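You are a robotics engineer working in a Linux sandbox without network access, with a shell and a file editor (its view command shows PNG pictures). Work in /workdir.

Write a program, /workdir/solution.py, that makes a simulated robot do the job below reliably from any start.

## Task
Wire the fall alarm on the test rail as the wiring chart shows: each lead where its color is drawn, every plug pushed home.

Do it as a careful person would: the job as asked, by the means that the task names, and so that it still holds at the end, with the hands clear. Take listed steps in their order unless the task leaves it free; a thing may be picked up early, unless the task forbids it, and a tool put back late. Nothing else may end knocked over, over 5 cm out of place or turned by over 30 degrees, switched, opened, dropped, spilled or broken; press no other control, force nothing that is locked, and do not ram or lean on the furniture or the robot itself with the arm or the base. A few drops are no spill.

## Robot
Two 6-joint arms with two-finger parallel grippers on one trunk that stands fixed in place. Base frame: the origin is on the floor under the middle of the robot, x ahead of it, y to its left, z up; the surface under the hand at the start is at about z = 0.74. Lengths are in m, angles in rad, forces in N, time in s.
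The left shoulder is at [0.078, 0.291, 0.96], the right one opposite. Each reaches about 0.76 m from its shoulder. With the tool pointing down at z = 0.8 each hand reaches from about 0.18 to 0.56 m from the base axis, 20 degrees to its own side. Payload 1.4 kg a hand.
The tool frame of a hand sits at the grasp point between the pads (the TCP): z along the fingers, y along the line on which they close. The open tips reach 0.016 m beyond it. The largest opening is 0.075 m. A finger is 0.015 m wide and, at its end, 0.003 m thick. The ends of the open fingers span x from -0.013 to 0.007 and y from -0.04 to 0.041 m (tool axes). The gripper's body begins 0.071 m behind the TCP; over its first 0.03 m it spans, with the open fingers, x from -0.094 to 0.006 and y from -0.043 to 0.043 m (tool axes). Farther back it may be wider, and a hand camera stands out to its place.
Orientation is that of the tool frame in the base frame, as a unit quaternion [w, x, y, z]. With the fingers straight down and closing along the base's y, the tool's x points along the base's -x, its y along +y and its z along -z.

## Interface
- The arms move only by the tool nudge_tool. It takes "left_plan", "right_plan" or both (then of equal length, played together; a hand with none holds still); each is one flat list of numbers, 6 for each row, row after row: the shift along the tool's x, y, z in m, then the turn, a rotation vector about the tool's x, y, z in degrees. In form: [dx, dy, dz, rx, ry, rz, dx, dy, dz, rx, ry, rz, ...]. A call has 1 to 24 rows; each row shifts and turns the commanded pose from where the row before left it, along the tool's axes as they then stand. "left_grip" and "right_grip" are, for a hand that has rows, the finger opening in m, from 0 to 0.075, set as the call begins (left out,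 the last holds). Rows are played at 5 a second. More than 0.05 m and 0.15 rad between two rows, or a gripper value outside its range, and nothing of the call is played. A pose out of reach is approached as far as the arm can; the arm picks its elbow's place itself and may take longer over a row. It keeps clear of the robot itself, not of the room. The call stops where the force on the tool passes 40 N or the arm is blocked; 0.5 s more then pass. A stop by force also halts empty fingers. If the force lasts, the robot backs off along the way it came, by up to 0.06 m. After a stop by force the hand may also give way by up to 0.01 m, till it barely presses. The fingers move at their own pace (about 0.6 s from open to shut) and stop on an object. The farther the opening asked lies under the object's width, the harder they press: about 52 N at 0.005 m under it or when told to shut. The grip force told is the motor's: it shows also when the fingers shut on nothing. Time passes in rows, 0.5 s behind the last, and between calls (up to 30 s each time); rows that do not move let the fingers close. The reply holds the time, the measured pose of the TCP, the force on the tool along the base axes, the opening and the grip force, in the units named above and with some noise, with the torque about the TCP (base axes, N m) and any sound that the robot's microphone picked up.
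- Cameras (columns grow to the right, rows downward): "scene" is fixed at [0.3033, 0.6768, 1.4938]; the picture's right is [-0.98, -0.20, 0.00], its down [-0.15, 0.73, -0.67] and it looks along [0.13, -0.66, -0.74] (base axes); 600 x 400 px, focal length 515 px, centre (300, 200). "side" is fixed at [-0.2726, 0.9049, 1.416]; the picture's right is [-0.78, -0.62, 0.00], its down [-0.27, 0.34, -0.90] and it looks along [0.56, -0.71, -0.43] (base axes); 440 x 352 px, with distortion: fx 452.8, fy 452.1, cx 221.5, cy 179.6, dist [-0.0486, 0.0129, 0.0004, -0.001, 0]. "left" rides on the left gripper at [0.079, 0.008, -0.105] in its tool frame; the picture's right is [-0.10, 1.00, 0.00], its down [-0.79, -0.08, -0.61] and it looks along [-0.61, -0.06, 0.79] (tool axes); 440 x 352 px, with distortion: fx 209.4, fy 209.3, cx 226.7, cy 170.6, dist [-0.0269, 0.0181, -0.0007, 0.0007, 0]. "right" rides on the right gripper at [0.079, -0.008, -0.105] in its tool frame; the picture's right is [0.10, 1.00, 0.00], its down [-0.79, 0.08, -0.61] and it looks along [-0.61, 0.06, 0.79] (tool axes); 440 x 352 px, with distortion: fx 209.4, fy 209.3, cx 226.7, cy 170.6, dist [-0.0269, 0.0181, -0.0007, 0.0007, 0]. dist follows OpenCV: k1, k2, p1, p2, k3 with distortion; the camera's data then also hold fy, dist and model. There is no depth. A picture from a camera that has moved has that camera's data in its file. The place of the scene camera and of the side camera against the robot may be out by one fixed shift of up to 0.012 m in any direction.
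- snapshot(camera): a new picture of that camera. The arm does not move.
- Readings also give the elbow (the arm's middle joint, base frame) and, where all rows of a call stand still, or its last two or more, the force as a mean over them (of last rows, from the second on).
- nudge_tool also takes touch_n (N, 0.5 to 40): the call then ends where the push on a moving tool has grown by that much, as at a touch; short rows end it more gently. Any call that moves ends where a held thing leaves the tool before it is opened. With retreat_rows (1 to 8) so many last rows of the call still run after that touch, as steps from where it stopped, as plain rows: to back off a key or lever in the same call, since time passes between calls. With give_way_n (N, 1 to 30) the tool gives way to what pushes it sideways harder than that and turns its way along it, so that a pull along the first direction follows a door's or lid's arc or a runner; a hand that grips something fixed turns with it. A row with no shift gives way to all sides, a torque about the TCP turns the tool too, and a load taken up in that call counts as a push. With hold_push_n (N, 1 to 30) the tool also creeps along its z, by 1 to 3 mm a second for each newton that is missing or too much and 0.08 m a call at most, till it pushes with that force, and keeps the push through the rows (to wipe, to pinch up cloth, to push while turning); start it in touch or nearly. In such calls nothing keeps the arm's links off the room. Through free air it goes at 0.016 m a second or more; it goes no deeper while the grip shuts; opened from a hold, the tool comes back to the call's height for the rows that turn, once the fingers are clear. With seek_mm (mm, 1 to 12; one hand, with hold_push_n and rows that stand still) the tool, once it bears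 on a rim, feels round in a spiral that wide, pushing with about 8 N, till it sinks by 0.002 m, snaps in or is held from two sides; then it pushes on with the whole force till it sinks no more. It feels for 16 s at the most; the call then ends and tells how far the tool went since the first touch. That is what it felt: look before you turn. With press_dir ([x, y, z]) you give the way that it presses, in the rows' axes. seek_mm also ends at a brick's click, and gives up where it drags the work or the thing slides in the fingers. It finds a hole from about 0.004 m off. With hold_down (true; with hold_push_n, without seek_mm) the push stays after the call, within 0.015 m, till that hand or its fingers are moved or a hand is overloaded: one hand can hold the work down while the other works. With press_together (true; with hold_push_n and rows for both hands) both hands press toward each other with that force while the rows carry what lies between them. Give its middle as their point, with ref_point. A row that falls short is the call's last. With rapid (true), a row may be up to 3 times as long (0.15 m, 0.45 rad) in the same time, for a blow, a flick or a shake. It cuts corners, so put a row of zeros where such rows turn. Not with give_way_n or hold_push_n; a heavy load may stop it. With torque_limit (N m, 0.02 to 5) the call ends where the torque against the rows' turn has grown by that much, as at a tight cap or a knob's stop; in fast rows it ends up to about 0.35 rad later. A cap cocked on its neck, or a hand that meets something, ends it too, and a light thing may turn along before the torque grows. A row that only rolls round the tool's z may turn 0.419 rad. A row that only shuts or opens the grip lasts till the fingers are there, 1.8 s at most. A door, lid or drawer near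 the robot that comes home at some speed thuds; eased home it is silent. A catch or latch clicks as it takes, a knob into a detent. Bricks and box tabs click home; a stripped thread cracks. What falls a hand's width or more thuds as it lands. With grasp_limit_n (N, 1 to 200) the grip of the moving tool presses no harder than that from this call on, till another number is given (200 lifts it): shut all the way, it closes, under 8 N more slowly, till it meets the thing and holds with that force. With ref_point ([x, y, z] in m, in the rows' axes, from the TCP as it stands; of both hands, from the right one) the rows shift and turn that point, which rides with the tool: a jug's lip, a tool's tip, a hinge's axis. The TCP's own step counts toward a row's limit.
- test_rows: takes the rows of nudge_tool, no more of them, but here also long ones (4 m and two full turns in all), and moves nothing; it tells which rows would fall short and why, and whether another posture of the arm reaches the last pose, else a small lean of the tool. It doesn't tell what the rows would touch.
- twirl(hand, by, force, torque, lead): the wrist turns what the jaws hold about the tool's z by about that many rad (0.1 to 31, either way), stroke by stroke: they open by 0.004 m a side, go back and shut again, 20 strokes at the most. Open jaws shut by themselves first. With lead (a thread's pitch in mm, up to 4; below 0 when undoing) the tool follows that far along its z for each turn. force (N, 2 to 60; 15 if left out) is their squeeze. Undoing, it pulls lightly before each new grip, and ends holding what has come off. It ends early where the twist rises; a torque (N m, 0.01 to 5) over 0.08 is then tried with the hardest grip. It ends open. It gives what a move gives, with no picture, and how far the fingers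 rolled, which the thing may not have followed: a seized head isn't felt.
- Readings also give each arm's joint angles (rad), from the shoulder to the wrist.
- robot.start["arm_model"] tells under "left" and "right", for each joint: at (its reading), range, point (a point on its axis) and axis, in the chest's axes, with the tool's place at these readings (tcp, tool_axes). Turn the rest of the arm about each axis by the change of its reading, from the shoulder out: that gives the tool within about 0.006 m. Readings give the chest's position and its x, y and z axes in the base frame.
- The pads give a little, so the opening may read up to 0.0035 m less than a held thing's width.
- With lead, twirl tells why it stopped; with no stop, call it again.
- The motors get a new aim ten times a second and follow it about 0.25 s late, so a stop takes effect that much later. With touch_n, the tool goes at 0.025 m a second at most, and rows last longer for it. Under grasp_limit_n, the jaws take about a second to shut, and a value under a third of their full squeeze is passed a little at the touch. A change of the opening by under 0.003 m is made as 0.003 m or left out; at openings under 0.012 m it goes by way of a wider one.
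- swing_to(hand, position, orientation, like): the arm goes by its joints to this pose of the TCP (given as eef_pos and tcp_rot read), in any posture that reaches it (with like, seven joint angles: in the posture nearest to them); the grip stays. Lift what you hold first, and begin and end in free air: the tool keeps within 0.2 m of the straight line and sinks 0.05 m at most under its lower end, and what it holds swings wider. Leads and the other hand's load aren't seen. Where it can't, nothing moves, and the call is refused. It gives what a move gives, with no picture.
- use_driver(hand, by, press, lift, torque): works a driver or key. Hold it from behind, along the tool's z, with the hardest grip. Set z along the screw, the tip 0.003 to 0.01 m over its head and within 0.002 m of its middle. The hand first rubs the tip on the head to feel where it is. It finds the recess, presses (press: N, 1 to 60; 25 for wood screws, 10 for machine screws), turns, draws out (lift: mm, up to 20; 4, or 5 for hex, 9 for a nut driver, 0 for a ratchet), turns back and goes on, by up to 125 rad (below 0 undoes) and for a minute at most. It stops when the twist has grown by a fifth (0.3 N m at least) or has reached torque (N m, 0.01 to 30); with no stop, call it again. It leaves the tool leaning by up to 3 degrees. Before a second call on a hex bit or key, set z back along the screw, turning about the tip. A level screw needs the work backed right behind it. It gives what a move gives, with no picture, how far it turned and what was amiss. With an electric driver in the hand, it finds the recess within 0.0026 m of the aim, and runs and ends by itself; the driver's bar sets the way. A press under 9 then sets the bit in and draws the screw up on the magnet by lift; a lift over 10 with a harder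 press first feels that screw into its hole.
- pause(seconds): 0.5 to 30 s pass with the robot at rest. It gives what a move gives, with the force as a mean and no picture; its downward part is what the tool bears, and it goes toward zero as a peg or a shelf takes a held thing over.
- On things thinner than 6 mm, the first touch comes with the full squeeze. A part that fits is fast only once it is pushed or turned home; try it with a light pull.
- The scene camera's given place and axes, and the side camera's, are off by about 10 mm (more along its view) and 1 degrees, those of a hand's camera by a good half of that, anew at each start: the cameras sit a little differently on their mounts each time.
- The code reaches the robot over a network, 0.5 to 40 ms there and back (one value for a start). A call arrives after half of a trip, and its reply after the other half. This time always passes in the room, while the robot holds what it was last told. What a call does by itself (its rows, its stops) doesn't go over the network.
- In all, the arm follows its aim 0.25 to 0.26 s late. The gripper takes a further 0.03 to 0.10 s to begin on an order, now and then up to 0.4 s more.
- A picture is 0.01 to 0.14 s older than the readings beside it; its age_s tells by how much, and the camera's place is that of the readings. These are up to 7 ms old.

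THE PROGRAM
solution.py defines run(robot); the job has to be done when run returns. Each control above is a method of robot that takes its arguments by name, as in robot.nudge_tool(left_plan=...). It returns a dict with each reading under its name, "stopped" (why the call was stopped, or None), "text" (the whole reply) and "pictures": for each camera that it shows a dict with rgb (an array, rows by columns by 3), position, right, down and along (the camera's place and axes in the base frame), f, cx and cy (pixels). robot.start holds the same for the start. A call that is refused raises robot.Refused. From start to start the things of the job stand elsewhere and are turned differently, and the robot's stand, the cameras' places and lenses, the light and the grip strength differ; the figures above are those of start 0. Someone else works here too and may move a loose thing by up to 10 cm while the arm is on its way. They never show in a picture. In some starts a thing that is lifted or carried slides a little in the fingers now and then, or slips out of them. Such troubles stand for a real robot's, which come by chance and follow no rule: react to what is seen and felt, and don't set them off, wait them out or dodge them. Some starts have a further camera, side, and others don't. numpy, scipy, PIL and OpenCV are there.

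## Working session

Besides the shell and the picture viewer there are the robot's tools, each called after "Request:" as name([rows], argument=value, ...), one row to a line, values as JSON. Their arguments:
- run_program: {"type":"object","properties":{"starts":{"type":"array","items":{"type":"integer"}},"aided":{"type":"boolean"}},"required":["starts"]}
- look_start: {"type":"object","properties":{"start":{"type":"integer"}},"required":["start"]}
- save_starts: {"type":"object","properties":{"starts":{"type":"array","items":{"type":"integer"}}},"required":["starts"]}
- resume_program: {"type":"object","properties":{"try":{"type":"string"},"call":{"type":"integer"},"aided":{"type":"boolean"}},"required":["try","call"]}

Start 0 reads:
clock: 0.0
left_eef_pos: [0.2961, 0.1543, 1.0183]
left_tcp_rot: [0.002, 0.005, 1.0, 0.001]
left_wrist_force: [-0.6, -0.1, 0.2]
left_moment: [0.01, 0.01, 0.0]
left_grip_width: 0.075
left_grasp_force: 0.0
left_joint angles: [0.482, 0.176, 0.0, 1.48, 1.484, 1.574, 0.473]
left_elbow: [0.119, 0.2692, 1.22]
right_eef_pos: [0.2693, -0.45, 1.0149]
right_tcp_rot: [-0.005, 0.005, 1.0, -0.003]
right_wrist_force: [0.0, -0.7, 0.2]
right_moment: [0.01, -0.02, 0.02]
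right_grip_width: 0.075
right_grasp_force: 0.0
right_joint angles: [-0.531, 0.099, 0.0, 1.585, 1.464, 1.581, -0.52]
right_elbow: [0.0998, -0.3229, 1.2231]
chest position: [0.0002, -0.0001, 0.9601]
chest axes: [[1.0, 0.0, 0.0], [0.0, 1.0, 0.0], [0.0, 0.0, 1.0]]
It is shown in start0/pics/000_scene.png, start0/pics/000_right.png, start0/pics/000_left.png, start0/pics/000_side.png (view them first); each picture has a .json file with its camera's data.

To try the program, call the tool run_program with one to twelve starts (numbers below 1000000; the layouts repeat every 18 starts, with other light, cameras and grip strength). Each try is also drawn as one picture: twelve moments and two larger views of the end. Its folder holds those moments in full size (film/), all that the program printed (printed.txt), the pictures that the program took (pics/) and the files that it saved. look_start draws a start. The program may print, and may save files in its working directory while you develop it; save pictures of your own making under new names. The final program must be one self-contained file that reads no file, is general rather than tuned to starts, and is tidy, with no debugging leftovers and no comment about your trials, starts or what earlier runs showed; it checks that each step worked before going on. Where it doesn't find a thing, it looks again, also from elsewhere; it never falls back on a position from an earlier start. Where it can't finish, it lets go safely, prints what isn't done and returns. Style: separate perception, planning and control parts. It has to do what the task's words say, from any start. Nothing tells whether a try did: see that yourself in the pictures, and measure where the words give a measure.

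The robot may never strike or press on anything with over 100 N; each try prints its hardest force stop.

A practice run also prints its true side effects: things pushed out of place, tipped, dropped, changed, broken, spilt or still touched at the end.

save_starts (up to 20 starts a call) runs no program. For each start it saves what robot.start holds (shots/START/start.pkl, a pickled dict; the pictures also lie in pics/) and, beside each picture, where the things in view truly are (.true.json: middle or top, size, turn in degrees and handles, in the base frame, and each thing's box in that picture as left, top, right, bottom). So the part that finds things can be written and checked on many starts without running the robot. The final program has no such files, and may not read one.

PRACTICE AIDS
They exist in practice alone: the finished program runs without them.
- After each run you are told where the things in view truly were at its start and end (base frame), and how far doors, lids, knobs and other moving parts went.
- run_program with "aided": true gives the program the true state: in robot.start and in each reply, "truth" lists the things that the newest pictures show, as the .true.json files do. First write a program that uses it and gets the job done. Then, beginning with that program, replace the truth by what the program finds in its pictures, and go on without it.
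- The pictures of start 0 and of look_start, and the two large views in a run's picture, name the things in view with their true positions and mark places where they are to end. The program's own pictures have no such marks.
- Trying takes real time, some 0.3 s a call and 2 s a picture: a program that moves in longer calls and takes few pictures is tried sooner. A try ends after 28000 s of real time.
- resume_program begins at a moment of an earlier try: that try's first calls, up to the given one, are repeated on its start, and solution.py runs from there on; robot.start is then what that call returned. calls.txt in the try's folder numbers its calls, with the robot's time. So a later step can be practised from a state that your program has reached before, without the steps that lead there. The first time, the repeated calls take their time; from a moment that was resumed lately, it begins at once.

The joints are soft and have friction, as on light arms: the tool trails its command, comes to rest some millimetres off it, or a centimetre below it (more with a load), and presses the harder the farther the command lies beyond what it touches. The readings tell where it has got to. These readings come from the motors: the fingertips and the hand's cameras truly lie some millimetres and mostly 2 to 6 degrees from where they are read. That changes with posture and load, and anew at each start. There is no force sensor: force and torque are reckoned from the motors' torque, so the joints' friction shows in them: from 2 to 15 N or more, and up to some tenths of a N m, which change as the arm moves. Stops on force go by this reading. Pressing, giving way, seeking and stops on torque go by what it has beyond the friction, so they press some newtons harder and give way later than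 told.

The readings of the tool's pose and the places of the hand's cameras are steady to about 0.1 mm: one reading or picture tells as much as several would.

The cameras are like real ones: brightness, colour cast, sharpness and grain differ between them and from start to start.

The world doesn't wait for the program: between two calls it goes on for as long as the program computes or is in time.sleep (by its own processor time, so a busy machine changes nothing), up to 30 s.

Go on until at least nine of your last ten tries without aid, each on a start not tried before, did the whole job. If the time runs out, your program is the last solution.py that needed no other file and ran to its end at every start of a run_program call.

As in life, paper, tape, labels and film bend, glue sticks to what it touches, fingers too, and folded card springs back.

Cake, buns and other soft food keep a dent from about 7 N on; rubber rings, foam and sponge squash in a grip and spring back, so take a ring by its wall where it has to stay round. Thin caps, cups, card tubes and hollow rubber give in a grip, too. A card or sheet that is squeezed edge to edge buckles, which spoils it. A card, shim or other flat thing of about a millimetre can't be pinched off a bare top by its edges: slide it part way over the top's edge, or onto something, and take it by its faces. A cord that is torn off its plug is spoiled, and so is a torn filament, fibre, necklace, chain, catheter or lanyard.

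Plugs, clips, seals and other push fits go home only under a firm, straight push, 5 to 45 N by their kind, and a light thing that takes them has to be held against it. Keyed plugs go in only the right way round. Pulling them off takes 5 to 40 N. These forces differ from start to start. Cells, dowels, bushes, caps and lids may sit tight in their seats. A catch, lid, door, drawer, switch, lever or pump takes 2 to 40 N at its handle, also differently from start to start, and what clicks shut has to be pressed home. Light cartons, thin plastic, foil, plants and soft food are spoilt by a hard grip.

```bash
cd /workdir; ls -laR . | head -50; nproc; free -g; python3 -c "import numpy, scipy, cv2, PIL; print(numpy.__version__, scipy.__version__, cv2.__version__, PIL.__version__)"; python3 --version; pip list 2>/dev/null
```

```text
.:
total 16
drwxr-xr-x  4 agent agent 4096 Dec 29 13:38 .
drwxr-xr-x 22 root  root  4096 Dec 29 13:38 ..
drwxr-xr-x  2 agent agent 4096 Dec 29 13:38 pics
drwxr-xr-x  3 agent agent 4096 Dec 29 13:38 start0

./pics:
total 8
drwxr-xr-x 2 agent agent 4096 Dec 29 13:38 .
drwxr-xr-x 4 agent agent 4096 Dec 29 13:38 ..

./start0:
total 12
drwxr-xr-x 3 agent agent 4096 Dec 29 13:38 .
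drwxr-xr-x 4 agent agent 4096 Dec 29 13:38 ..
drwxr-xr-x 2 agent agent 4096 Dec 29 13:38 pics

./start0/pics:
total 1064
drwxr-xr-x 2 agent agent   4096 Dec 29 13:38 .
drwxr-xr-x 3 agent agent   4096 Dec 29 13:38 ..
-rw-r--r-- 1 agent agent    278 Jan  1  1970 000_left.json
-rw-r--r-- 1 agent agent 222055 Jan  1  1970 000_left.png
-rw-r--r-- 1 agent agent    277 Jan  1  1970 000_right.json
-rw-r--r-- 1 agent agent 204926 Jan  1  1970 000_right.png
-rw-r--r-- 1 agent agent    198 Jan  1  1970 000_scene.json
-rw-r--r-- 1 agent agent 400419 Jan  1  1970 000_scene.png
-rw-r--r-- 1 agent agent    277 Jan  1  1970 000_side.json
-rw-r--r-- 1 agent agent 228369 Jan  1  1970 000_side.png
2
               total        used        free      shared  buff/cache   available
Mem:               3           0           3           0           0           3
Swap:              0           0           0
2.3.5 1.16.1 4.12.0 12.3.0
Python 3.13.15
```

View /workdir/start0/pics/000_scene.png

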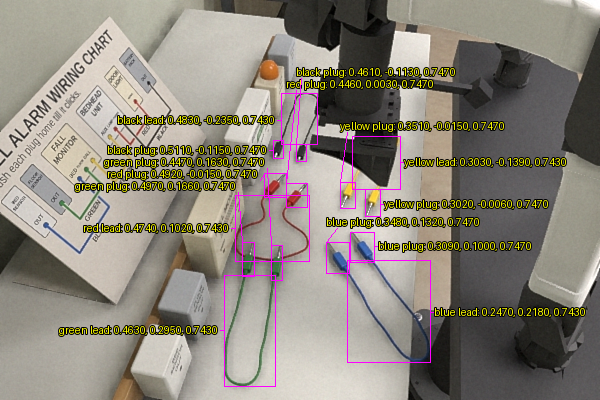

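View /workdir/start0/pics/000_right.png

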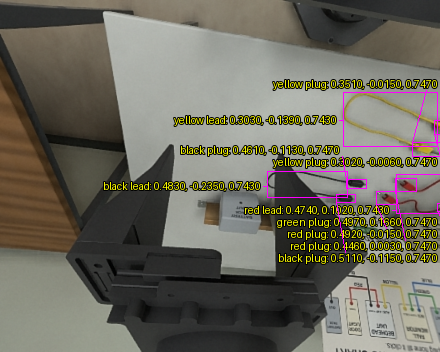

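View /workdir/start0/pics/000_left.png

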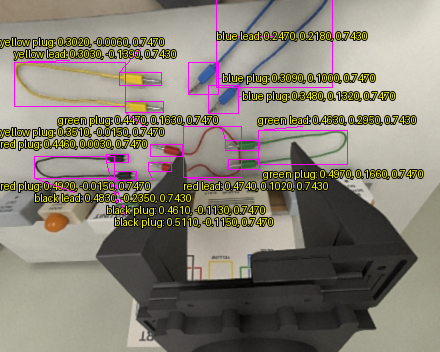

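View /workdir/start0/pics/000_side.png

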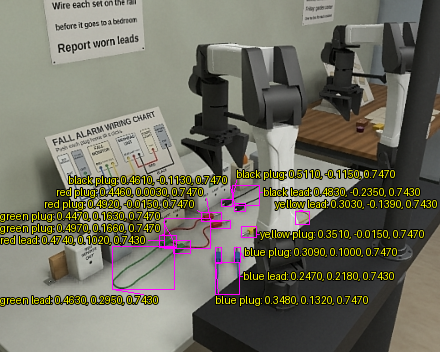

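Request:
save_starts(starts=[0,1,2,3,4,5,6,7,8,9,10,11,12,13,14,15,16,17])

```text
shots/0: start.pkl, pics/000_scene.true.json, pics/000_right.true.json, pics/000_left.true.json, pics/000_side.true.json
shots/1: start.pkl, pics/000_scene.true.json, pics/000_right.true.json, pics/000_left.true.json, pics/000_side.true.json
shots/2: start.pkl, pics/000_scene.true.json, pics/000_right.true.json, pics/000_left.true.json, pics/000_side.true.json
shots/3: start.pkl, pics/000_scene.true.json, pics/000_right.true.json, pics/000_left.true.json, pics/000_side.true.json
shots/4: start.pkl, pics/000_scene.true.json, pics/000_right.true.json, pics/000_left.true.json, pics/000_side.true.json
shots/5: start.pkl, pics/000_scene.true.json, pics/000_right.true.json, pics/000_left.true.json, pics/000_side.true.json
shots/6: start.pkl, pics/000_scene.true.json, pics/000_right.true.json, pics/000_left.true.json, pics/000_side.true.json
shots/7: start.pkl, pics/000_scene.true.json, pics/000_right.true.json, pics/000_left.true.json, pics/000_side.true.json
shots/8: start.pkl, pics/000_scene.true.json, pics/000_right.true.json, pics/000_left.true.json, pics/000_side.true.json
shots/9: start.pkl, pics/000_scene.true.json, pics/000_right.true.json, pics/000_left.true.json, pics/000_side.true.json
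shots/10: start.pkl, pics/000_scene.true.json, pics/000_right.true.json, pics/000_left.true.json, pics/000_side.true.json
shots/11: start.pkl, pics/000_scene.true.json, pics/000_right.true.json, pics/000_left.true.json, pics/000_side.true.json
shots/12: start.pkl, pics/000_scene.true.json, pics/000_right.true.json, pics/000_left.true.json, pics/000_side.true.json
shots/13: start.pkl, pics/000_scene.true.json, pics/000_right.true.json, pics/000_left.true.json, pics/000_side.true.json
shots/14: start.pkl, pics/000_scene.true.json, pics/000_right.true.json, pics/000_left.true.json, pics/000_side.true.json
shots/15: start.pkl, pics/000_scene.true.json, pics/000_right.true.json, pics/000_left.true.json, pics/000_side.true.json
shots/16: start.pkl, pics/000_scene.true.json, pics/000_right.true.json, pics/000_left.true.json, pics/000_side.true.json
shots/17: start.pkl, pics/000_scene.true.json, pics/000_right.true.json, pics/000_left.true.json, pics/000_side.true.json
```

```bash
cd /workdir; cat start0/pics/*.json; ls shots shots/0 shots/0/pics
```

```text
{"position": [0.2172, 0.1624, 1.1222], "right": [0.1074, 0.9942, 0.0016], "down": [0.7845, -0.0858, 0.6142], "along": [0.6108, -0.0647, -0.7892], "f": 209.4, "cx": 226.7, "cy": 170.6, "fy": 209.3, "dist": [-0.0269, 0.0181, -0.0007, 0.0007, 0], "model": "radial", "age_s": 0.043}{"position": [0.1914, -0.4558, 1.12], "right": [-0.0868, 0.9962, -0.0042], "down": [0.7949, 0.0718, 0.6024], "along": [0.6006, 0.0491, -0.7981], "f": 209.4, "cx": 226.7, "cy": 170.6, "fy": 209.3, "dist": [-0.0269, 0.0181, -0.0007, 0.0007, 0], "model": "radial", "age_s": 0.025}{"position": [0.3033, 0.6768, 1.4938], "right": [-0.9805, -0.1966, 0.0], "down": [-0.1456, 0.7263, -0.6717], "along": [0.132, -0.6586, -0.7408], "f": 514.8, "cx": 300.0, "cy": 200.0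, "age_s": 0.044}{"position": [-0.2726, 0.9049, 1.416], "right": [-0.7841, -0.6207, 0.0], "down": [-0.2659, 0.3359, -0.9036], "along": [0.5608, -0.7085, -0.4283], "f": 452.8, "cx": 221.5, "cy": 179.6, "fy": 452.1, "dist": [-0.0486, 0.0129, 0.0004, -0.001, 0], "model": "radial", "age_s": 0.022}shots:
0
1
10
11
12
13
14
15
16
17
2
3
4
5
6
7
8
9

shots/0:
pics
start.pkl

shots/0/pics:
000_left.json
000_left.png
000_left.true.json
000_right.json
000_right.png
000_right.true.json
000_scene.json
000_scene.png
000_scene.true.json
000_side.json
000_side.png
000_side.true.json
```

```bash
cd /workdir; cat shots/0/pics/000_scene.true.json; echo; python3 -c "
import pickle
d=pickle.load(open('shots/0/start.pkl','rb'))
for k,v in d.items():
    if k=='pictures':
        for c,p in v.items():
            print(c,{a:(b if a!='rgb' else b.shape) for a,b in p.items()})
    else: print(k,':',v)
"
mkdir -p v; python3 -c "
from PIL import Image
for c in ['scene','side','left','right']:
    im=Image.open(f'shots/0/pics/000_{c}.png'); im.resize((im.width*3,im.height*3),Image.LANCZOS).save(f'v/{c}.png')
"
```

```text
{"time_s": 0.0, "things": [{"name": "blue lead", "centre": [0.247, 0.218, 0.743], "corners": [[0.184, 0.276, 0.741], [0.288, 0.126, 0.747], [0.327, 0.157, 0.747], [0.207, 0.294, 0.742]], "top_z": 0.748, "box": [347, 260, 430, 362]}, {"name": "blue plug", "centre": [0.348, 0.132, 0.747], "size": [0.015, 0.015, 0.07], "yaw": -141.0, "tilt": 90, "foot_top_z": [0.74, 0.755], "box": [326, 242, 349, 273]}, {"name": "blue plug", "centre": [0.309, 0.1, 0.747], "size": [0.015, 0.015, 0.07], "yaw": -141.0, "tilt": 90, "foot_top_z": [0.74, 0.755], "box": [350, 232, 374, 262]}, {"name": "green lead", "centre": [0.463, 0.295, 0.743], "corners": [[0.437, 0.375, 0.742], [0.445, 0.196, 0.747],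 [0.495, 0.199, 0.747], [0.473, 0.376, 0.742]], "top_z": 0.748, "box": [224, 275, 275, 386]}, {"name": "green plug", "centre": [0.497, 0.166, 0.747], "size": [0.015, 0.015, 0.07], "yaw": -176.0, "tilt": 90, "foot_top_z": [0.74, 0.755], "box": [242, 242, 254, 276]}, {"name": "green plug", "centre": [0.447, 0.163, 0.747], "size": [0.015, 0.015, 0.07], "yaw": -176.0, "tilt": 90, "foot_top_z": [0.74, 0.755], "box": [271, 245, 282, 280]}, {"name": "yellow lead", "centre": [0.303, -0.139, 0.743], "corners": [[0.266, -0.21, 0.742], [0.31, -0.217, 0.742], [0.345, -0.048, 0.747], [0.296, -0.039, 0.747]], "top_z": 0.748, "box": [352, 136, 400, 189]}, {"name": "yellow plug", "centre": [0.302, -0.006, 0.747], "size": [0.015, 0.015, 0.07], "yaw": -10.0, "tilt": 90, "foot_top_z": [0.74, 0.755], "box": [365, 189, 380, 216]}, {"name": "yellow plug", "centre": [0.351, -0.015, 0.747], "size": [0.015, 0.015, 0.07], "yaw": -10.0, "tilt": 90, "foot_top_z": [0.74, 0.755], "box": [340, 182, 355, 208]}, {"name": "red lead", "centre": [0.474, 0.102, 0.743], "corners": [[0.406, 0.102, 0.742], [0.504, 0.016, 0.748], [0.526, 0.146, 0.742], [0.446, 0.153, 0.742]], "top_z": 0.748, "box": [235, 195, 309, 261]}, {"name": "red plug", "centre": [0.492, -0.015, 0.747], "size": [0.015, 0.015, 0.07], "yaw": 159.0, "tilt": 90, "foot_top_z": [0.74, 0.755], "box": [264, 173, 286, 197]}, {"name": "red plug", "centre": [0.446, 0.003, 0.747], "size": [0.015, 0.015, 0.07], "yaw": 159.0, "tilt": 90, "foot_top_z": [0.74, 0.755], "box": [286, 183, 307, 207]}, {"name": "black lead", "centre": [0.483, -0.235, 0.743], "corners": [[0.46, -0.136, 0.747], [0.466, -0.314, 0.742], [0.502, -0.316, 0.742], [0.51, -0.137, 0.747]], "top_z": 0.748, "box": [281, 93, 317, 144]}, {"name": "black plug", "centre": [0.461, -0.113, 0.747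], "size": [0.015, 0.015, 0.05], "yaw": -1.0, "tilt": 90, "foot_top_z": [0.74, 0.755], "box": [296, 144, 306, 161]}, {"name": "black plug", "centre": [0.511, -0.115, 0.747], "size": [0.015, 0.015, 0.05], "yaw": -1.0, "tilt": 90, "foot_top_z": [0.74, 0.755], "box": [273, 140, 283, 158]}]}
stopped : None
text : clock: 0.0
left_eef_pos: [0.2961, 0.1543, 1.0183]
left_tcp_rot: [0.002, 0.005, 1.0, 0.001]
left_wrist_force: [-0.6, -0.1, 0.2]
left_moment: [0.01, 0.01, 0.0]
left_grip_width: 0.075
left_grasp_force: 0.0
left_joint angles: [0.482, 0.176, 0.0, 1.48, 1.484, 1.574, 0.473]
left_elbow: [0.119, 0.2692, 1.22]
right_eef_pos: [0.2693, -0.45, 1.0149]
right_tcp_rot: [-0.005, 0.005, 1.0, -0.003]
right_wrist_force: [0.0, -0.7, 0.2]
right_moment: [0.01, -0.02, 0.02]
right_grip_width: 0.075
right_grasp_force: 0.0
right_joint angles: [-0.531, 0.099, 0.0, 1.585, 1.464, 1.581, -0.52]
right_elbow: [0.0998, -0.3229, 1.2231]
chest position: [0.0002, -0.0001, 0.9601]
chest axes: [[1.0, 0.0, 0.0], [0.0, 1.0, 0.0], [0.0, 0.0, 1.0]]
clock : 0.0
left_eef_pos : [0.2961, 0.1543, 1.0183]
left_tcp_rot : [0.002, 0.005, 1.0, 0.001]
left_wrist_force : [-0.6, -0.1, 0.2]
left_moment : [0.01, 0.01, 0.0]
left_grip_width : 0.075
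left_grasp_force : 0.0
left_joint angles : [0.482, 0.176, 0.0, 1.48, 1.484, 1.574, 0.473]
left_elbow : [0.119, 0.2692, 1.22]
right_eef_pos : [0.2693, -0.45, 1.0149]
right_tcp_rot : [-0.005, 0.005, 1.0, -0.003]
right_wrist_force : [0.0, -0.7, 0.2]
right_moment : [0.01, -0.02, 0.02]
right_grip_width : 0.075
right_grasp_force : 0.0
right_joint angles : [-0.531, 0.099, 0.0, 1.585, 1.464, 1.581, -0.52]
right_elbow : [0.0998, -0.3229, 1.2231]
chest position : [0.0002, -0.0001, 0.9601]
chest axes : [[1.0, 0.0, 0.0], [0.0, 1.0, 0.0], [0.0, 0.0, 1.0]]
scene {'position': array([0.3033, 0.6768, 1.4938]), 'right': array([-0.9805, -0.1966,  0.    ]), 'down': array([-0.1456,  0.7263, -0.6717]), 'along': array([ 0.132 , -0.6586, -0.7408]), 'f': 514.8, 'cx': 300.0, 'cy': 200.0, 'age_s': 0.044, 'rgb': (400, 600, 3)}
right {'position': array([ 0.1914, -0.4558,  1.12  ]), 'right': array([-0.0868,  0.9962, -0.0042]), 'down': array([0.7949, 0.0718, 0.6024]), 'along': array([ 0.6006,  0.0491, -0.7981]), 'f': 209.4, 'cx': 226.7, 'cy': 170.6, 'fy': 209.3, 'dist': array([-0.0269,  0.0181, -0.0007,  0.0007,  0.    ]), 'model': 'radial', 'age_s': 0.025, 'rgb': (352, 440, 3)}
left {'position': array([0.2172, 0.1624, 1.1222]), 'right': array([0.1074, 0.9942, 0.0016]), 'down': array([ 0.7845, -0.0858,  0.6142]), 'along': array([ 0.6108, -0.0647, -0.7892]), 'f': 209.4, 'cx': 226.7, 'cy': 170.6, 'fy': 209.3, 'dist': array([-0.0269,  0.0181, -0.0007,  0.0007,  0.    ]), 'model': 'radial', 'age_s': 0.043, 'rgb': (352, 440, 3)}
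side {'position': array([-0.2726,  0.9049,  1.416 ]), 'right': array([-0.7841, -0.6207,  0.    ]), 'down': array([-0.2659,  0.3359, -0.9036]), 'along': array([ 0.5608, -0.7085, -0.4283]), 'f': 452.8, 'cx': 221.5, 'cy': 179.6, 'fy': 452.1, 'dist': array([-0.0486,  0.0129,  0.0004, -0.001 ,  0.    ]), 'model': 'radial', 'age_s': 0.022, 'rgb': (352, 440, 3)}
arm_model : {'left': {'at': [0.48206, 0.17628, 0.0, 1.48039, 1.48283, 1.57341, 0.47211], 'range': [[-2.58309, 3.01942], [-1.53589, 2.05949], [0.0, 0.0], [0.03491, 3.05433], [-1.53589, 1.53589], [0.03491, 3.10669], [-2.05949, 2.05949]], 'point': [[0.06, 0.3, -0.0409], [0.0777, 0.2907, 0.0], [0.0777, 0.2907, 0.0], [0.1187, 0.2692, 0.2599], [0.3395, 0.1537, 0.2987], [0.3747, 0.1353, 0.2248], [0.3398, 0.1537, 0.1894]], 'axis': [[0.0, 0.0, -1.0], [0.4636, 0.886, 0.0], [0.0, 0.0, 0.0], [0.4636, 0.886, 0.0], [0.4636, 0.886, 0.0], [0.886, -0.4636, 0.0021], [-0.0031, -0.0014, 1.0]], 'slides': [False, False, False, False, False, False, False], 'tcp': [0.2962, 0.1543, 0.0583], 'tool_axes': [[-0.9999, 0.0099, -0.0031], [0.0099, 1.0, 0.0014], [0.0031, 0.0014, -1.0]]}, 'right': {'at': [-0.53041, 0.09913, 0.0, 1.58528, 1.46433, 1.58109, -0.52011], 'range': [[-2.58309, 3.01942], [-1.53589, 2.05949], [0.0, 0.0], [0.03491, 3.05433], [-1.53589, 1.53589], [0.03491, 3.10669], [-2.05949, 2.05949]], 'point': [[0.06, -0.3, -0.0409], [0.0773, -0.3101, 0.0], [0.0773, -0.3101, 0.0], [0.0998, -0.3233, 0.2627], [0.3156, -0.4499, 0.2946], [0.3492, -0.4696, 0.2203], [0.3148, -0.4498, 0.1853]], 'axis': [[0.0, 0.0, 1.0], [0.5058, 0.8626, 0.0], [0.0, 0.0, 0.0], [0.5058, 0.8626, 0.0], [0.5058, 0.8626, 0.0], [-0.8626, 0.5058, 0.0071], [-0.0114, -0.0054, -0.9999]], 'slides': [False, False, False, False, False, False, False], 'tcp': [0.2693, -0.4501, 0.0548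], 'tool_axes': [[-0.9999, 0.0103, 0.0113], [0.0102, 0.9999, -0.0055], [-0.0114, -0.0054, -0.9999]]}}
```

View /workdir/v/scene.png

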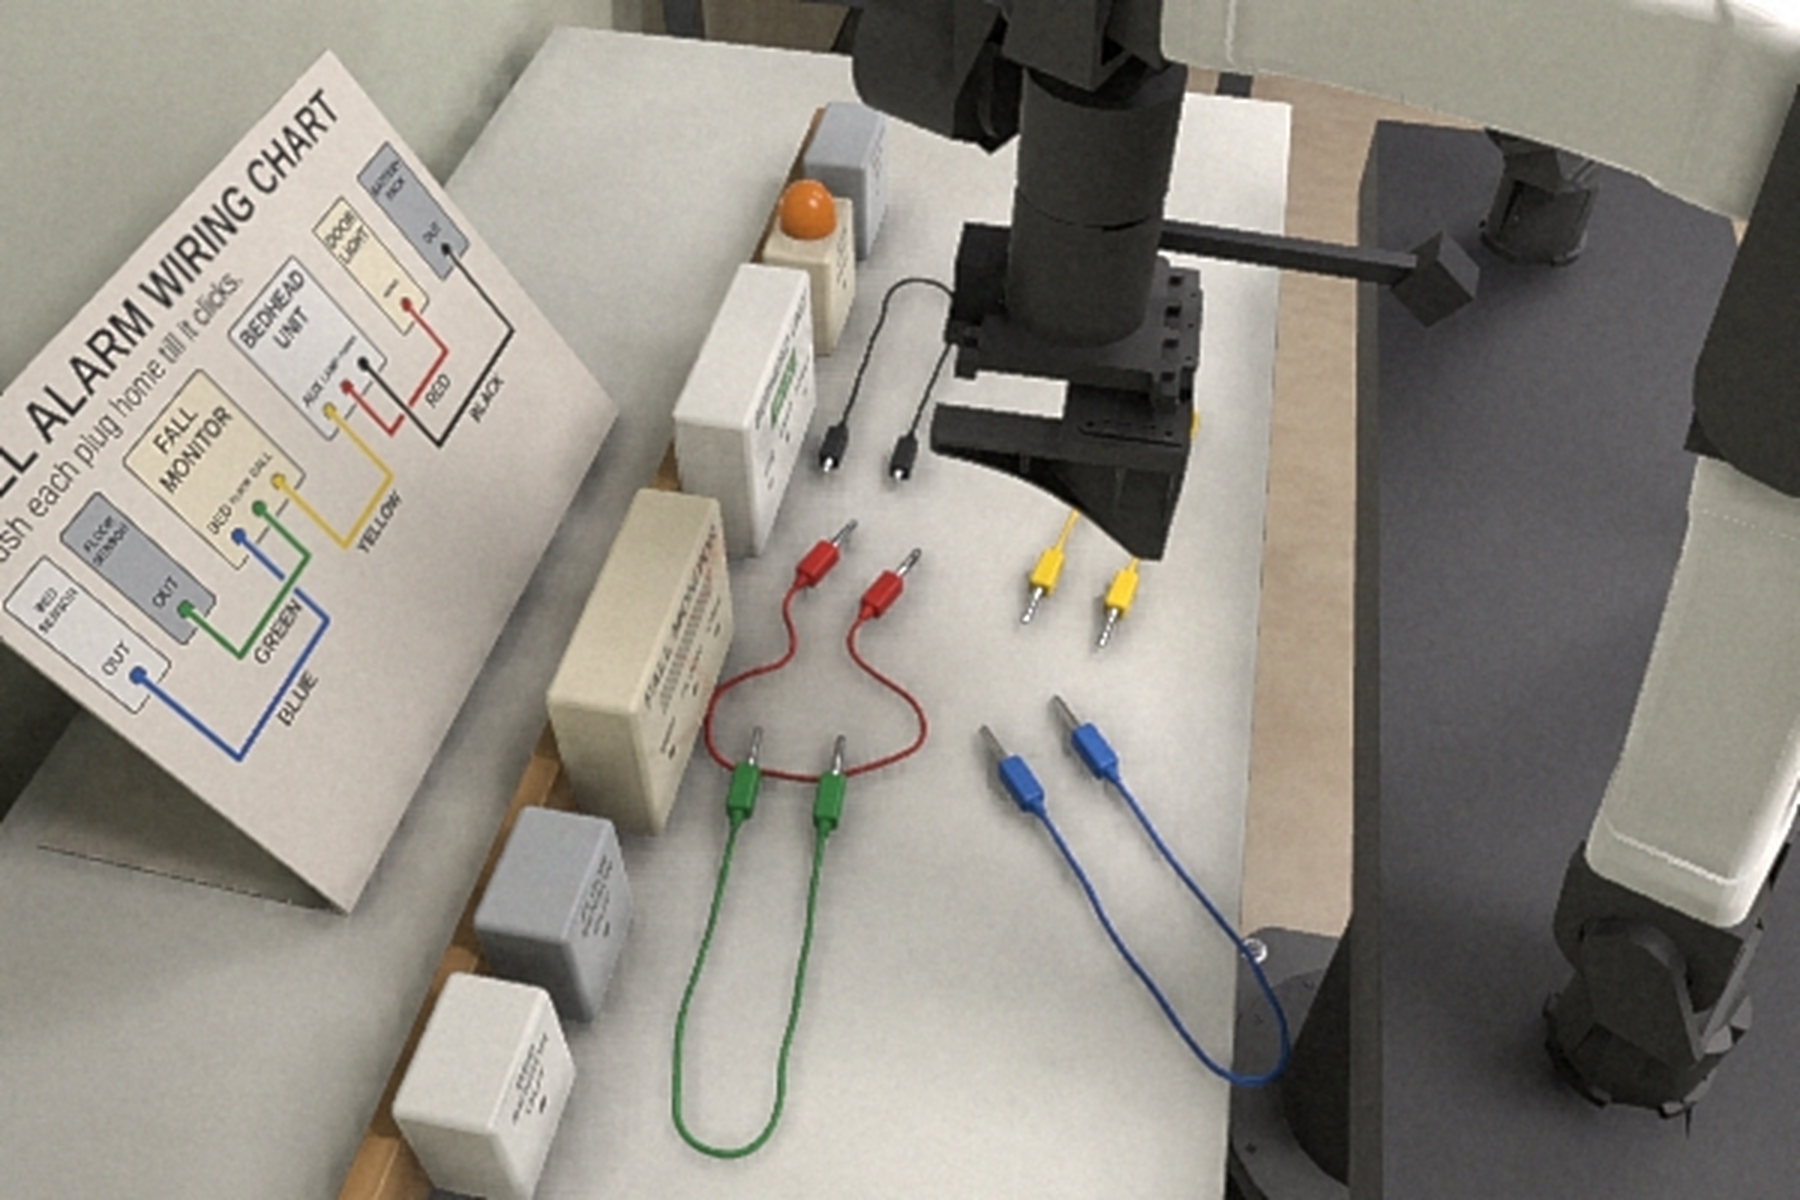

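View /workdir/v/side.png

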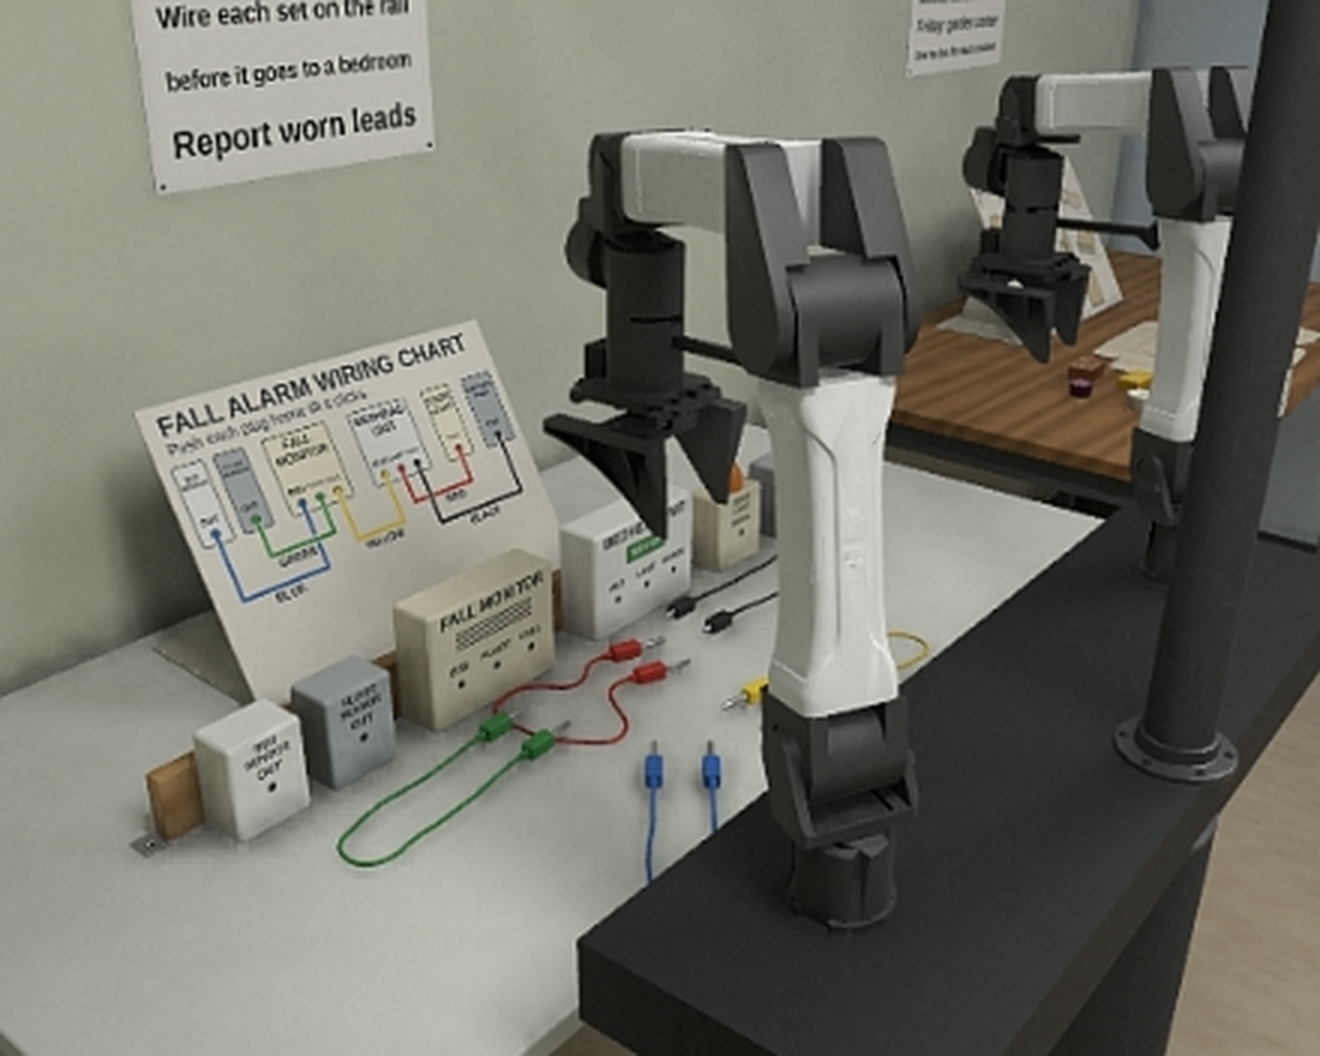

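View /workdir/v/left.png

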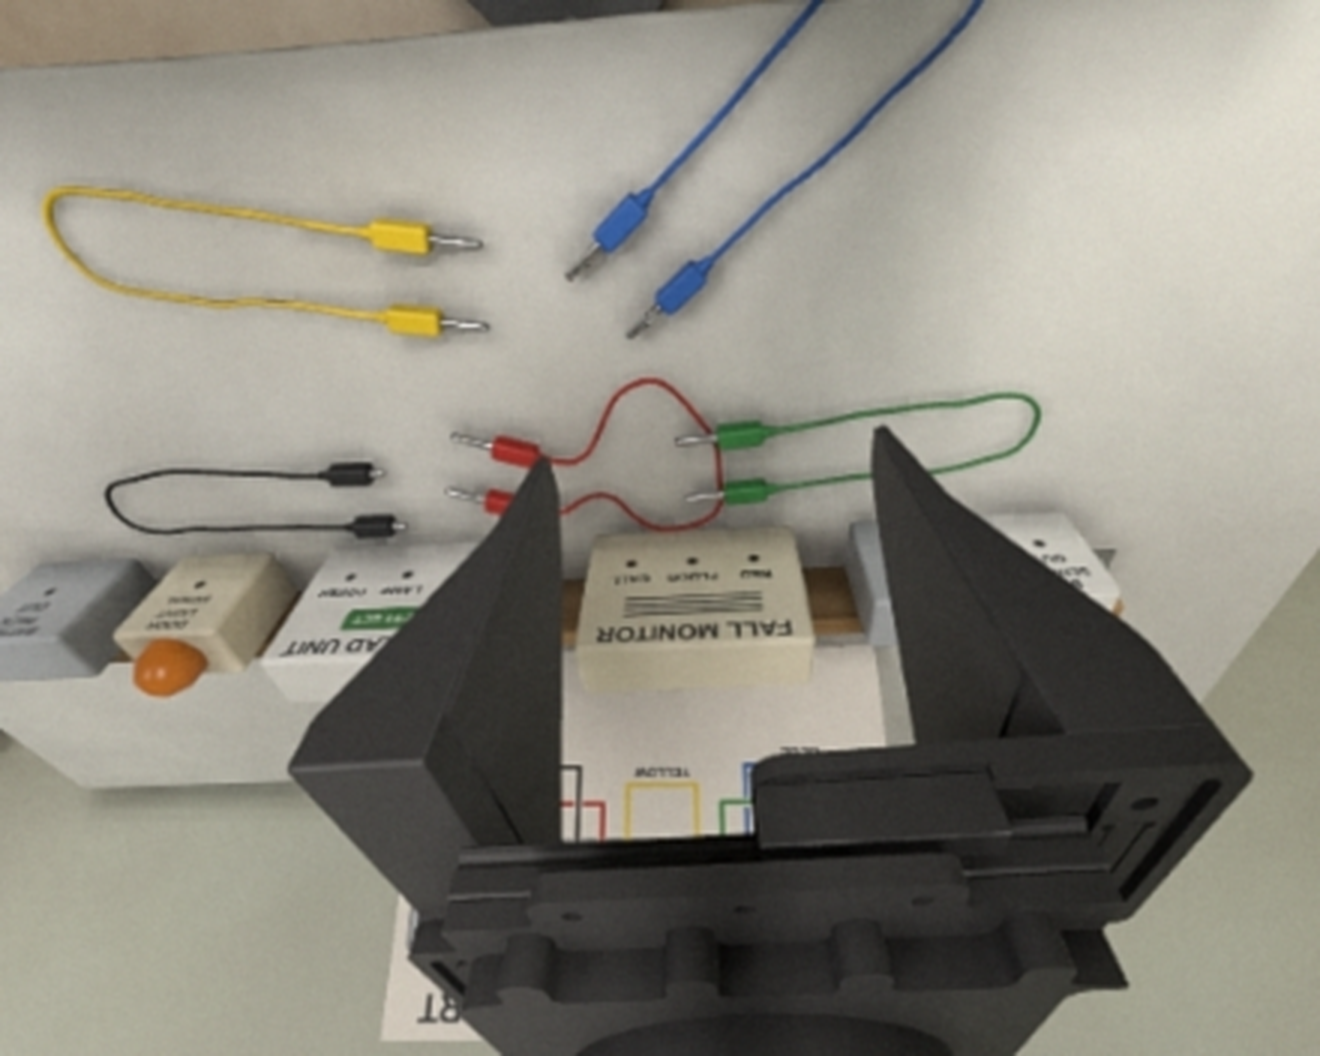

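```bash
cd /workdir; python3 -c "
from PIL import Image, ImageDraw
for k in range(3):
    W=Image.new('RGB',(1800,800))
    for i in range(6):
        s=k*6+i
        im=Image.open(f'shots/{s}/pics/000_scene.png').convert('RGB')
        ImageDraw.Draw(im).text((5,5),str(s),fill=(255,0,0))
        W.paste(im,((i%3)*600,(i//3)*400))
    W.save(f'v/m{k}.png')
"
python3 -c "
import json,pickle
for s in range(18):
    d=pickle.load(open(f'/workdir/shots/{s}/start.pkl','rb'))
    print(s,d['left_eef_pos'],d['right_eef_pos'],d['chest position'],d['pictures']['scene']['position'],d['pictures']['scene']['f'],d['pictures']['left']['f'],d['pictures']['left']['rgb'].shape,list(d['pictures']))
    T={}
    for c in d['pictures']:
        for t in json.load(open(f'/workdir/shots/{s}/pics/000_{c}.true.json'))['things']:
            T[(t['name'],tuple(t['centre']))]=t
    print('   ',' '.join(f\"{t['name'].split()[0]}{t['centre']}y{t.get('yaw')}\" for t in T.values() if 'plug' in t['name']), [t['name'] for t in T.values() if 'plug' not in t['name'] and 'lead' not in t['name']])
"
```

```text
0 [0.2961, 0.1543, 1.0183] [0.2693, -0.45, 1.0149] [0.0002, -0.0001, 0.9601] [0.3033 0.6768 1.4938] 514.8 209.4 (352, 440, 3) ['scene', 'right', 'left', 'side']
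    blue[0.348, 0.132, 0.747]y-141.0 blue[0.309, 0.1, 0.747]y-141.0 green[0.497, 0.166, 0.747]y-176.0 green[0.447, 0.163, 0.747]y-176.0 yellow[0.302, -0.006, 0.747]y-10.0 yellow[0.351, -0.015, 0.747]y-10.0 red[0.492, -0.015, 0.747]y159.0 red[0.446, 0.003, 0.747]y159.0 black[0.461, -0.113, 0.747]y-1.0 black[0.511, -0.115, 0.747]y-1.0 []
1 [0.2593, 0.0841, 1.019] [0.253, -0.4713, 1.0154] [0.0, -0.0002, 0.9599] [ 0.279  -0.5853  1.658 ] 436.5 209.4 (352, 440, 3) ['scene', 'right', 'left', 'side']
    blue[0.409, -0.007, 0.747]y-178.0 blue[0.359, -0.008, 0.747]y-178.0 green[0.505, 0.123, 0.747]y177.0 green[0.456, 0.125, 0.747]y177.0 yellow[0.356, -0.092, 0.747]y-37.0 yellow[0.396, -0.122, 0.747]y-37.0 red[0.509, -0.141, 0.747]y176.0 red[0.459, -0.138, 0.747]y176.0 black[0.444, -0.22, 0.747]y3.0 black[0.494, -0.218, 0.747]y3.0 []
2 [0.2887, 0.1675, 1.0191] [0.2537, -0.0978, 1.0181] [-0.0001, 0.0001, 0.9601] [-0.0505  0.9783  1.5877] 549.5 209.4 (352, 440, 3) ['scene', 'right', 'left', 'side']
    blue[0.309, 0.114, 0.747]y168.0 blue[0.26, 0.124, 0.747]y168.0 green[0.465, 0.226, 0.747]y156.0 green[0.42, 0.246, 0.747]y156.0 yellow[0.256, -0.065, 0.747]y7.0 yellow[0.305, -0.059, 0.747]y7.0 red[0.438, -0.054, 0.747]y169.0 red[0.389, -0.045, 0.747]y169.0 black[0.342, -0.207, 0.747]y5.0 black[0.392, -0.203, 0.747]y5.0 []
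3 [0.2712, 0.4521, 1.0174] [0.2526, -0.4721, 1.0137] [-0.0, 0.0, 0.9599] [0.0148 0.7847 1.2009] 549.5 209.4 (352, 440, 3) ['scene', 'right', 'left', 'side']
    blue[0.348, 0.082, 0.747]y-177.0 blue[0.298, 0.08, 0.747]y-177.0 green[0.503, 0.122, 0.747]y173.0 green[0.453, 0.128, 0.747]y173.0 yellow[0.342, -0.091, 0.747]y-21.0 yellow[0.389, -0.109, 0.747]y-21.0 red[0.484, -0.147, 0.747]y177.0 red[0.434, -0.144, 0.747]y177.0 black[0.388, -0.253, 0.747]y4.0 black[0.438, -0.249, 0.747]y4.0 []
4 [0.2538, 0.1052, 1.0189] [0.27, -0.45, 1.0148] [0.0, -0.0002, 0.96] [0.3622 0.6142 1.571 ] 478.0 209.4 (352, 440, 3) ['scene', 'right', 'left', 'side']
    blue[0.468, 0.05, 0.747]y168.0 blue[0.419, 0.06, 0.747]y168.0 green[0.494, 0.223, 0.747]y-160.0 green[0.447, 0.205, 0.747]y-160.0 yellow[0.357, -0.101, 0.747]y9.0 yellow[0.406, -0.094, 0.747]y10.0 red[0.509, -0.082, 0.747]y174.0 red[0.459, -0.077, 0.747]y174.0 black[0.455, -0.171, 0.747]y-40.0 black[0.497, -0.208, 0.747]y-36.0 []
5 [0.2808, 0.1828, 1.0191] [0.2636, -0.0631, 1.0185] [0.0002, -0.0001, 0.9599] [ 0.501  -0.5414  1.5685] 402.7 209.4 (352, 440, 3) ['scene', 'right', 'left', 'side']
    blue[0.37, 0.118, 0.747]y176.0 blue[0.32, 0.121, 0.747]y176.0 green[0.439, 0.284, 0.747]y174.0 green[0.39, 0.289, 0.747]y174.0 yellow[0.267, 0.018, 0.747]y-15.0 yellow[0.316, 0.005, 0.747]y-15.0 red[0.459, 0.081, 0.747]y-177.0 red[0.409, 0.078, 0.747]y-177.0 black[0.389, -0.183, 0.747]y8.0 black[0.438, -0.175, 0.747]y8.0 []
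6 [0.2647, 0.069, 1.0194] [0.2308, -0.497, 1.0162] [-0.0001, 0.0001, 0.9599] [-0.1115 -0.8165  1.081 ] 549.5 209.4 (352, 440, 3) ['scene', 'right', 'left', 'side']
    blue[0.338, 0.007, 0.747]y150.0 blue[0.295, 0.032, 0.747]y150.0 green[0.45, 0.137, 0.747]y-167.0 green[0.401, 0.126, 0.747]y-167.0 yellow[0.305, -0.174, 0.747]y-30.0 yellow[0.348, -0.199, 0.747]y-30.0 red[0.445, -0.195, 0.747]y180.0 red[0.395, -0.195, 0.747]y180.0 black[0.422, -0.314, 0.747]y19.0 black[0.47, -0.298, 0.747]y19.0 []
7 [0.307, 0.298, 1.0169] [0.2766, -0.1869, 1.0182] [-0.0001, 0.0001, 0.9601] [ 0.5275 -0.6549  1.5973] 399.9 209.4 (352, 440, 3) ['scene', 'right', 'left', 'side']
    blue[0.338, 0.058, 0.747]y-158.0 blue[0.291, 0.04, 0.747]y-158.0 green[0.437, 0.131, 0.747]y174.0 green[0.387, 0.136, 0.747]y174.0 yellow[0.289, -0.11, 0.747]y2.0 yellow[0.339, -0.108, 0.747]y2.0 red[0.449, -0.199, 0.747]y-169.0 red[0.4, -0.208, 0.747]y-169.0 black[0.399, -0.321, 0.747]y14.0 black[0.447, -0.308, 0.747]y14.0 []
8 [0.2932, 0.1558, 1.0188] [0.2691, -0.4498, 1.0141] [-0.0001, 0.0002, 0.9602] [0.054  0.7991 1.0994] 549.5 209.4 (352, 440, 3) ['scene', 'right', 'left', 'side']
    blue[0.388, 0.122, 0.747]y153.0 blue[0.344, 0.146, 0.747]y152.0 green[0.499, 0.169, 0.747]y176.0 green[0.458, 0.171, 0.748]y-180.0 yellow[0.343, -0.025, 0.747]y6.0 yellow[0.393, -0.02, 0.747]y6.0 red[0.508, -0.095, 0.747]y180.0 red[0.458, -0.095, 0.747]y180.0 black[0.457, -0.195, 0.747]y-25.0 black[0.503, -0.216, 0.747]y-25.0 []
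9 [0.2626, 0.0754, 1.0183] [0.2988, -0.1481, 1.0186] [-0.0, -0.0001, 0.96] [-0.0537  1.0973  1.9977] 549.5 209.4 (352, 440, 3) ['scene', 'right', 'left', 'side']
    blue[0.35, 0.039, 0.747]y-155.0 blue[0.305, 0.018, 0.747]y-155.0 green[0.499, 0.151, 0.747]y-169.0 green[0.45, 0.141, 0.747]y-169.0 yellow[0.302, -0.081, 0.747]y1.0 yellow[0.352, -0.08, 0.747]y1.0 red[0.483, -0.033, 0.747]y-152.0 red[0.439, -0.056, 0.747]y-152.0 black[0.438, -0.261, 0.747]y-6.0 black[0.487, -0.266, 0.747]y-6.0 []
10 [0.2839, 0.1757, 1.0182] [0.2889, -0.4232, 1.0137] [0.0002, -0.0002, 0.96] [-0.2082 -0.4858  1.4397] 549.5 209.4 (352, 440, 3) ['scene', 'right', 'left', 'side']
    blue[0.327, 0.097, 0.747]y173.0 blue[0.277, 0.103, 0.747]y173.0 green[0.452, 0.258, 0.747]y-179.0 green[0.402, 0.257, 0.747]y-179.0 yellow[0.245, 0.005, 0.747]y4.0 yellow[0.294, 0.009, 0.747]y4.0 red[0.441, -0.063, 0.747]y149.0 red[0.399, -0.037, 0.747]y149.0 black[0.411, -0.19, 0.747]y16.0 black[0.459, -0.177, 0.747]y16.0 []
11 [0.3023, 0.137, 1.0196] [0.2999, -0.1462, 1.018] [-0.0002, -0.0002, 0.96] [-0.0819 -0.7407  1.1398] 514.7 209.4 (352, 440, 3) ['scene', 'right', 'left', 'side']
    blue[0.421, -0.015, 0.747]y168.0 blue[0.372, -0.005, 0.747]y168.0 green[0.506, 0.198, 0.747]y165.0 green[0.458, 0.212, 0.747]y165.0 yellow[0.35, -0.116, 0.747]y10.0 yellow[0.399, -0.107, 0.747]y10.0 red[0.491, -0.113, 0.747]y172.0 red[0.442, -0.105, 0.747]y172.0 black[0.34, -0.239, 0.747]y2.0 black[0.391, -0.237, 0.748]y4.0 []
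12 [0.3099, 0.243, 1.0173] [0.3965, -0.2979, 0.8828] [0.0, 0.0002, 0.9601] [-0.0701  0.8285  1.2086] 533.2 209.4 (352, 440, 3) ['scene', 'right', 'left', 'side']
    blue[0.302, 0.19, 0.747]y-166.0 blue[0.253, 0.178, 0.747]y-166.0 green[0.45, 0.315, 0.747]y158.0 green[0.403, 0.334, 0.747]y158.0 yellow[0.366, 0.113, 0.747]y-10.0 yellow[0.415, 0.104, 0.747]y-10.0 red[0.44, -0.007, 0.747]y179.0 red[0.39, -0.006, 0.747]y179.0 black[0.412, -0.111, 0.747]y29.0 black[0.455, -0.087, 0.747]y29.0 ['wiring chart']
13 [0.3, 0.1466, 1.0182] [0.2712, -0.45, 1.0161] [0.0001, 0.0001, 0.9601] [-0.0679  0.7195  1.1435] 549.5 209.4 (352, 440, 3) ['scene', 'right', 'left', 'side']
    blue[0.39, 0.136, 0.747]y144.0 blue[0.349, 0.165, 0.747]y144.0 green[0.494, 0.204, 0.747]y156.0 green[0.479, 0.24, 0.747]y159.0 yellow[0.329, -0.078, 0.747]y12.0 yellow[0.378, -0.068, 0.747]y12.0 red[0.507, -0.041, 0.747]y-173.0 red[0.457, -0.047, 0.747]y-173.0 black[0.45, -0.218, 0.747]y10.0 black[0.499, -0.209, 0.747]y10.0 []
14 [0.2911, 0.1602, 1.0191] [0.2545, -0.1037, 1.018] [-0.0001, 0.0001, 0.9599] [ 0.5137 -0.7834  1.8671] 549.5 209.4 (352, 440, 3) ['scene', 'right', 'left', 'side']
    blue[0.325, 0.14, 0.747]y174.0 blue[0.275, 0.145, 0.747]y174.0 green[0.453, 0.235, 0.747]y179.0 green[0.403, 0.236, 0.747]y179.0 yellow[0.3, 0.016, 0.747]y-6.0 yellow[0.349, 0.011, 0.747]y-6.0 red[0.458, -0.043, 0.747]y-173.0 red[0.408, -0.049, 0.747]y-173.0 black[0.406, -0.172, 0.747]y-8.0 black[0.456, -0.179, 0.747]y-8.0 []
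15 [0.3004, 0.1501, 1.0187] [0.2565, -0.098, 1.0181] [0.0, 0.0, 0.9598] [-0.1702  1.0285  1.2737] 549.5 209.4 (352, 440, 3) ['scene', 'right', 'left', 'side']
    blue[0.356, 0.131, 0.747]y144.0 blue[0.316, 0.161, 0.747]y144.0 green[0.501, 0.172, 0.747]y-173.0 green[0.451, 0.166, 0.748]y-173.0 yellow[0.315, -0.053, 0.747]y10.0 yellow[0.364, -0.044, 0.747]y10.0 red[0.47, -0.023, 0.747]y147.0 red[0.428, 0.004, 0.747]y147.0 black[0.341, -0.147, 0.747]y8.0 black[0.39, -0.14, 0.747]y8.0 []
16 [0.2534, 0.1003, 1.0195] [0.2492, -0.1098, 1.0181] [-0.0001, 0.0001, 0.9599] [ 0.2725 -0.7393  1.4656] 410.1 209.4 (352, 440, 3) ['scene', 'right', 'left', 'side']
    blue[0.316, 0.087, 0.747]y158.0 blue[0.27, 0.106, 0.747]y158.0 green[0.458, 0.142, 0.747]y169.0 green[0.409, 0.151, 0.747]y169.0 yellow[0.269, -0.105, 0.747]y24.0 yellow[0.314, -0.084, 0.747]y24.0 red[0.425, -0.052, 0.747]y160.0 red[0.378, -0.035, 0.747]y160.0 black[0.283, -0.232, 0.747]y2.0 black[0.333, -0.23, 0.747]y2.0 []
17 [0.2522, 0.102, 1.0154] [0.3007, -0.1409, 1.0186] [0.0001, -0.0, 0.96] [0.2929 0.6386 1.4883] 511.8 209.4 (352, 440, 3) ['scene', 'right', 'left', 'side']
    blue[0.334, 0.079, 0.747]y147.0 blue[0.292, 0.107, 0.747]y147.0 green[0.453, 0.135, 0.747]y173.0 green[0.404, 0.142, 0.747]y172.0 yellow[0.307, -0.038, 0.747]y7.0 yellow[0.357, -0.032, 0.747]y7.0 red[0.458, -0.124, 0.747]y-180.0 red[0.408, -0.125, 0.747]y-180.0 black[0.345, -0.256, 0.747]y-19.0 black[0.392, -0.273, 0.747]y-19.0 []
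```

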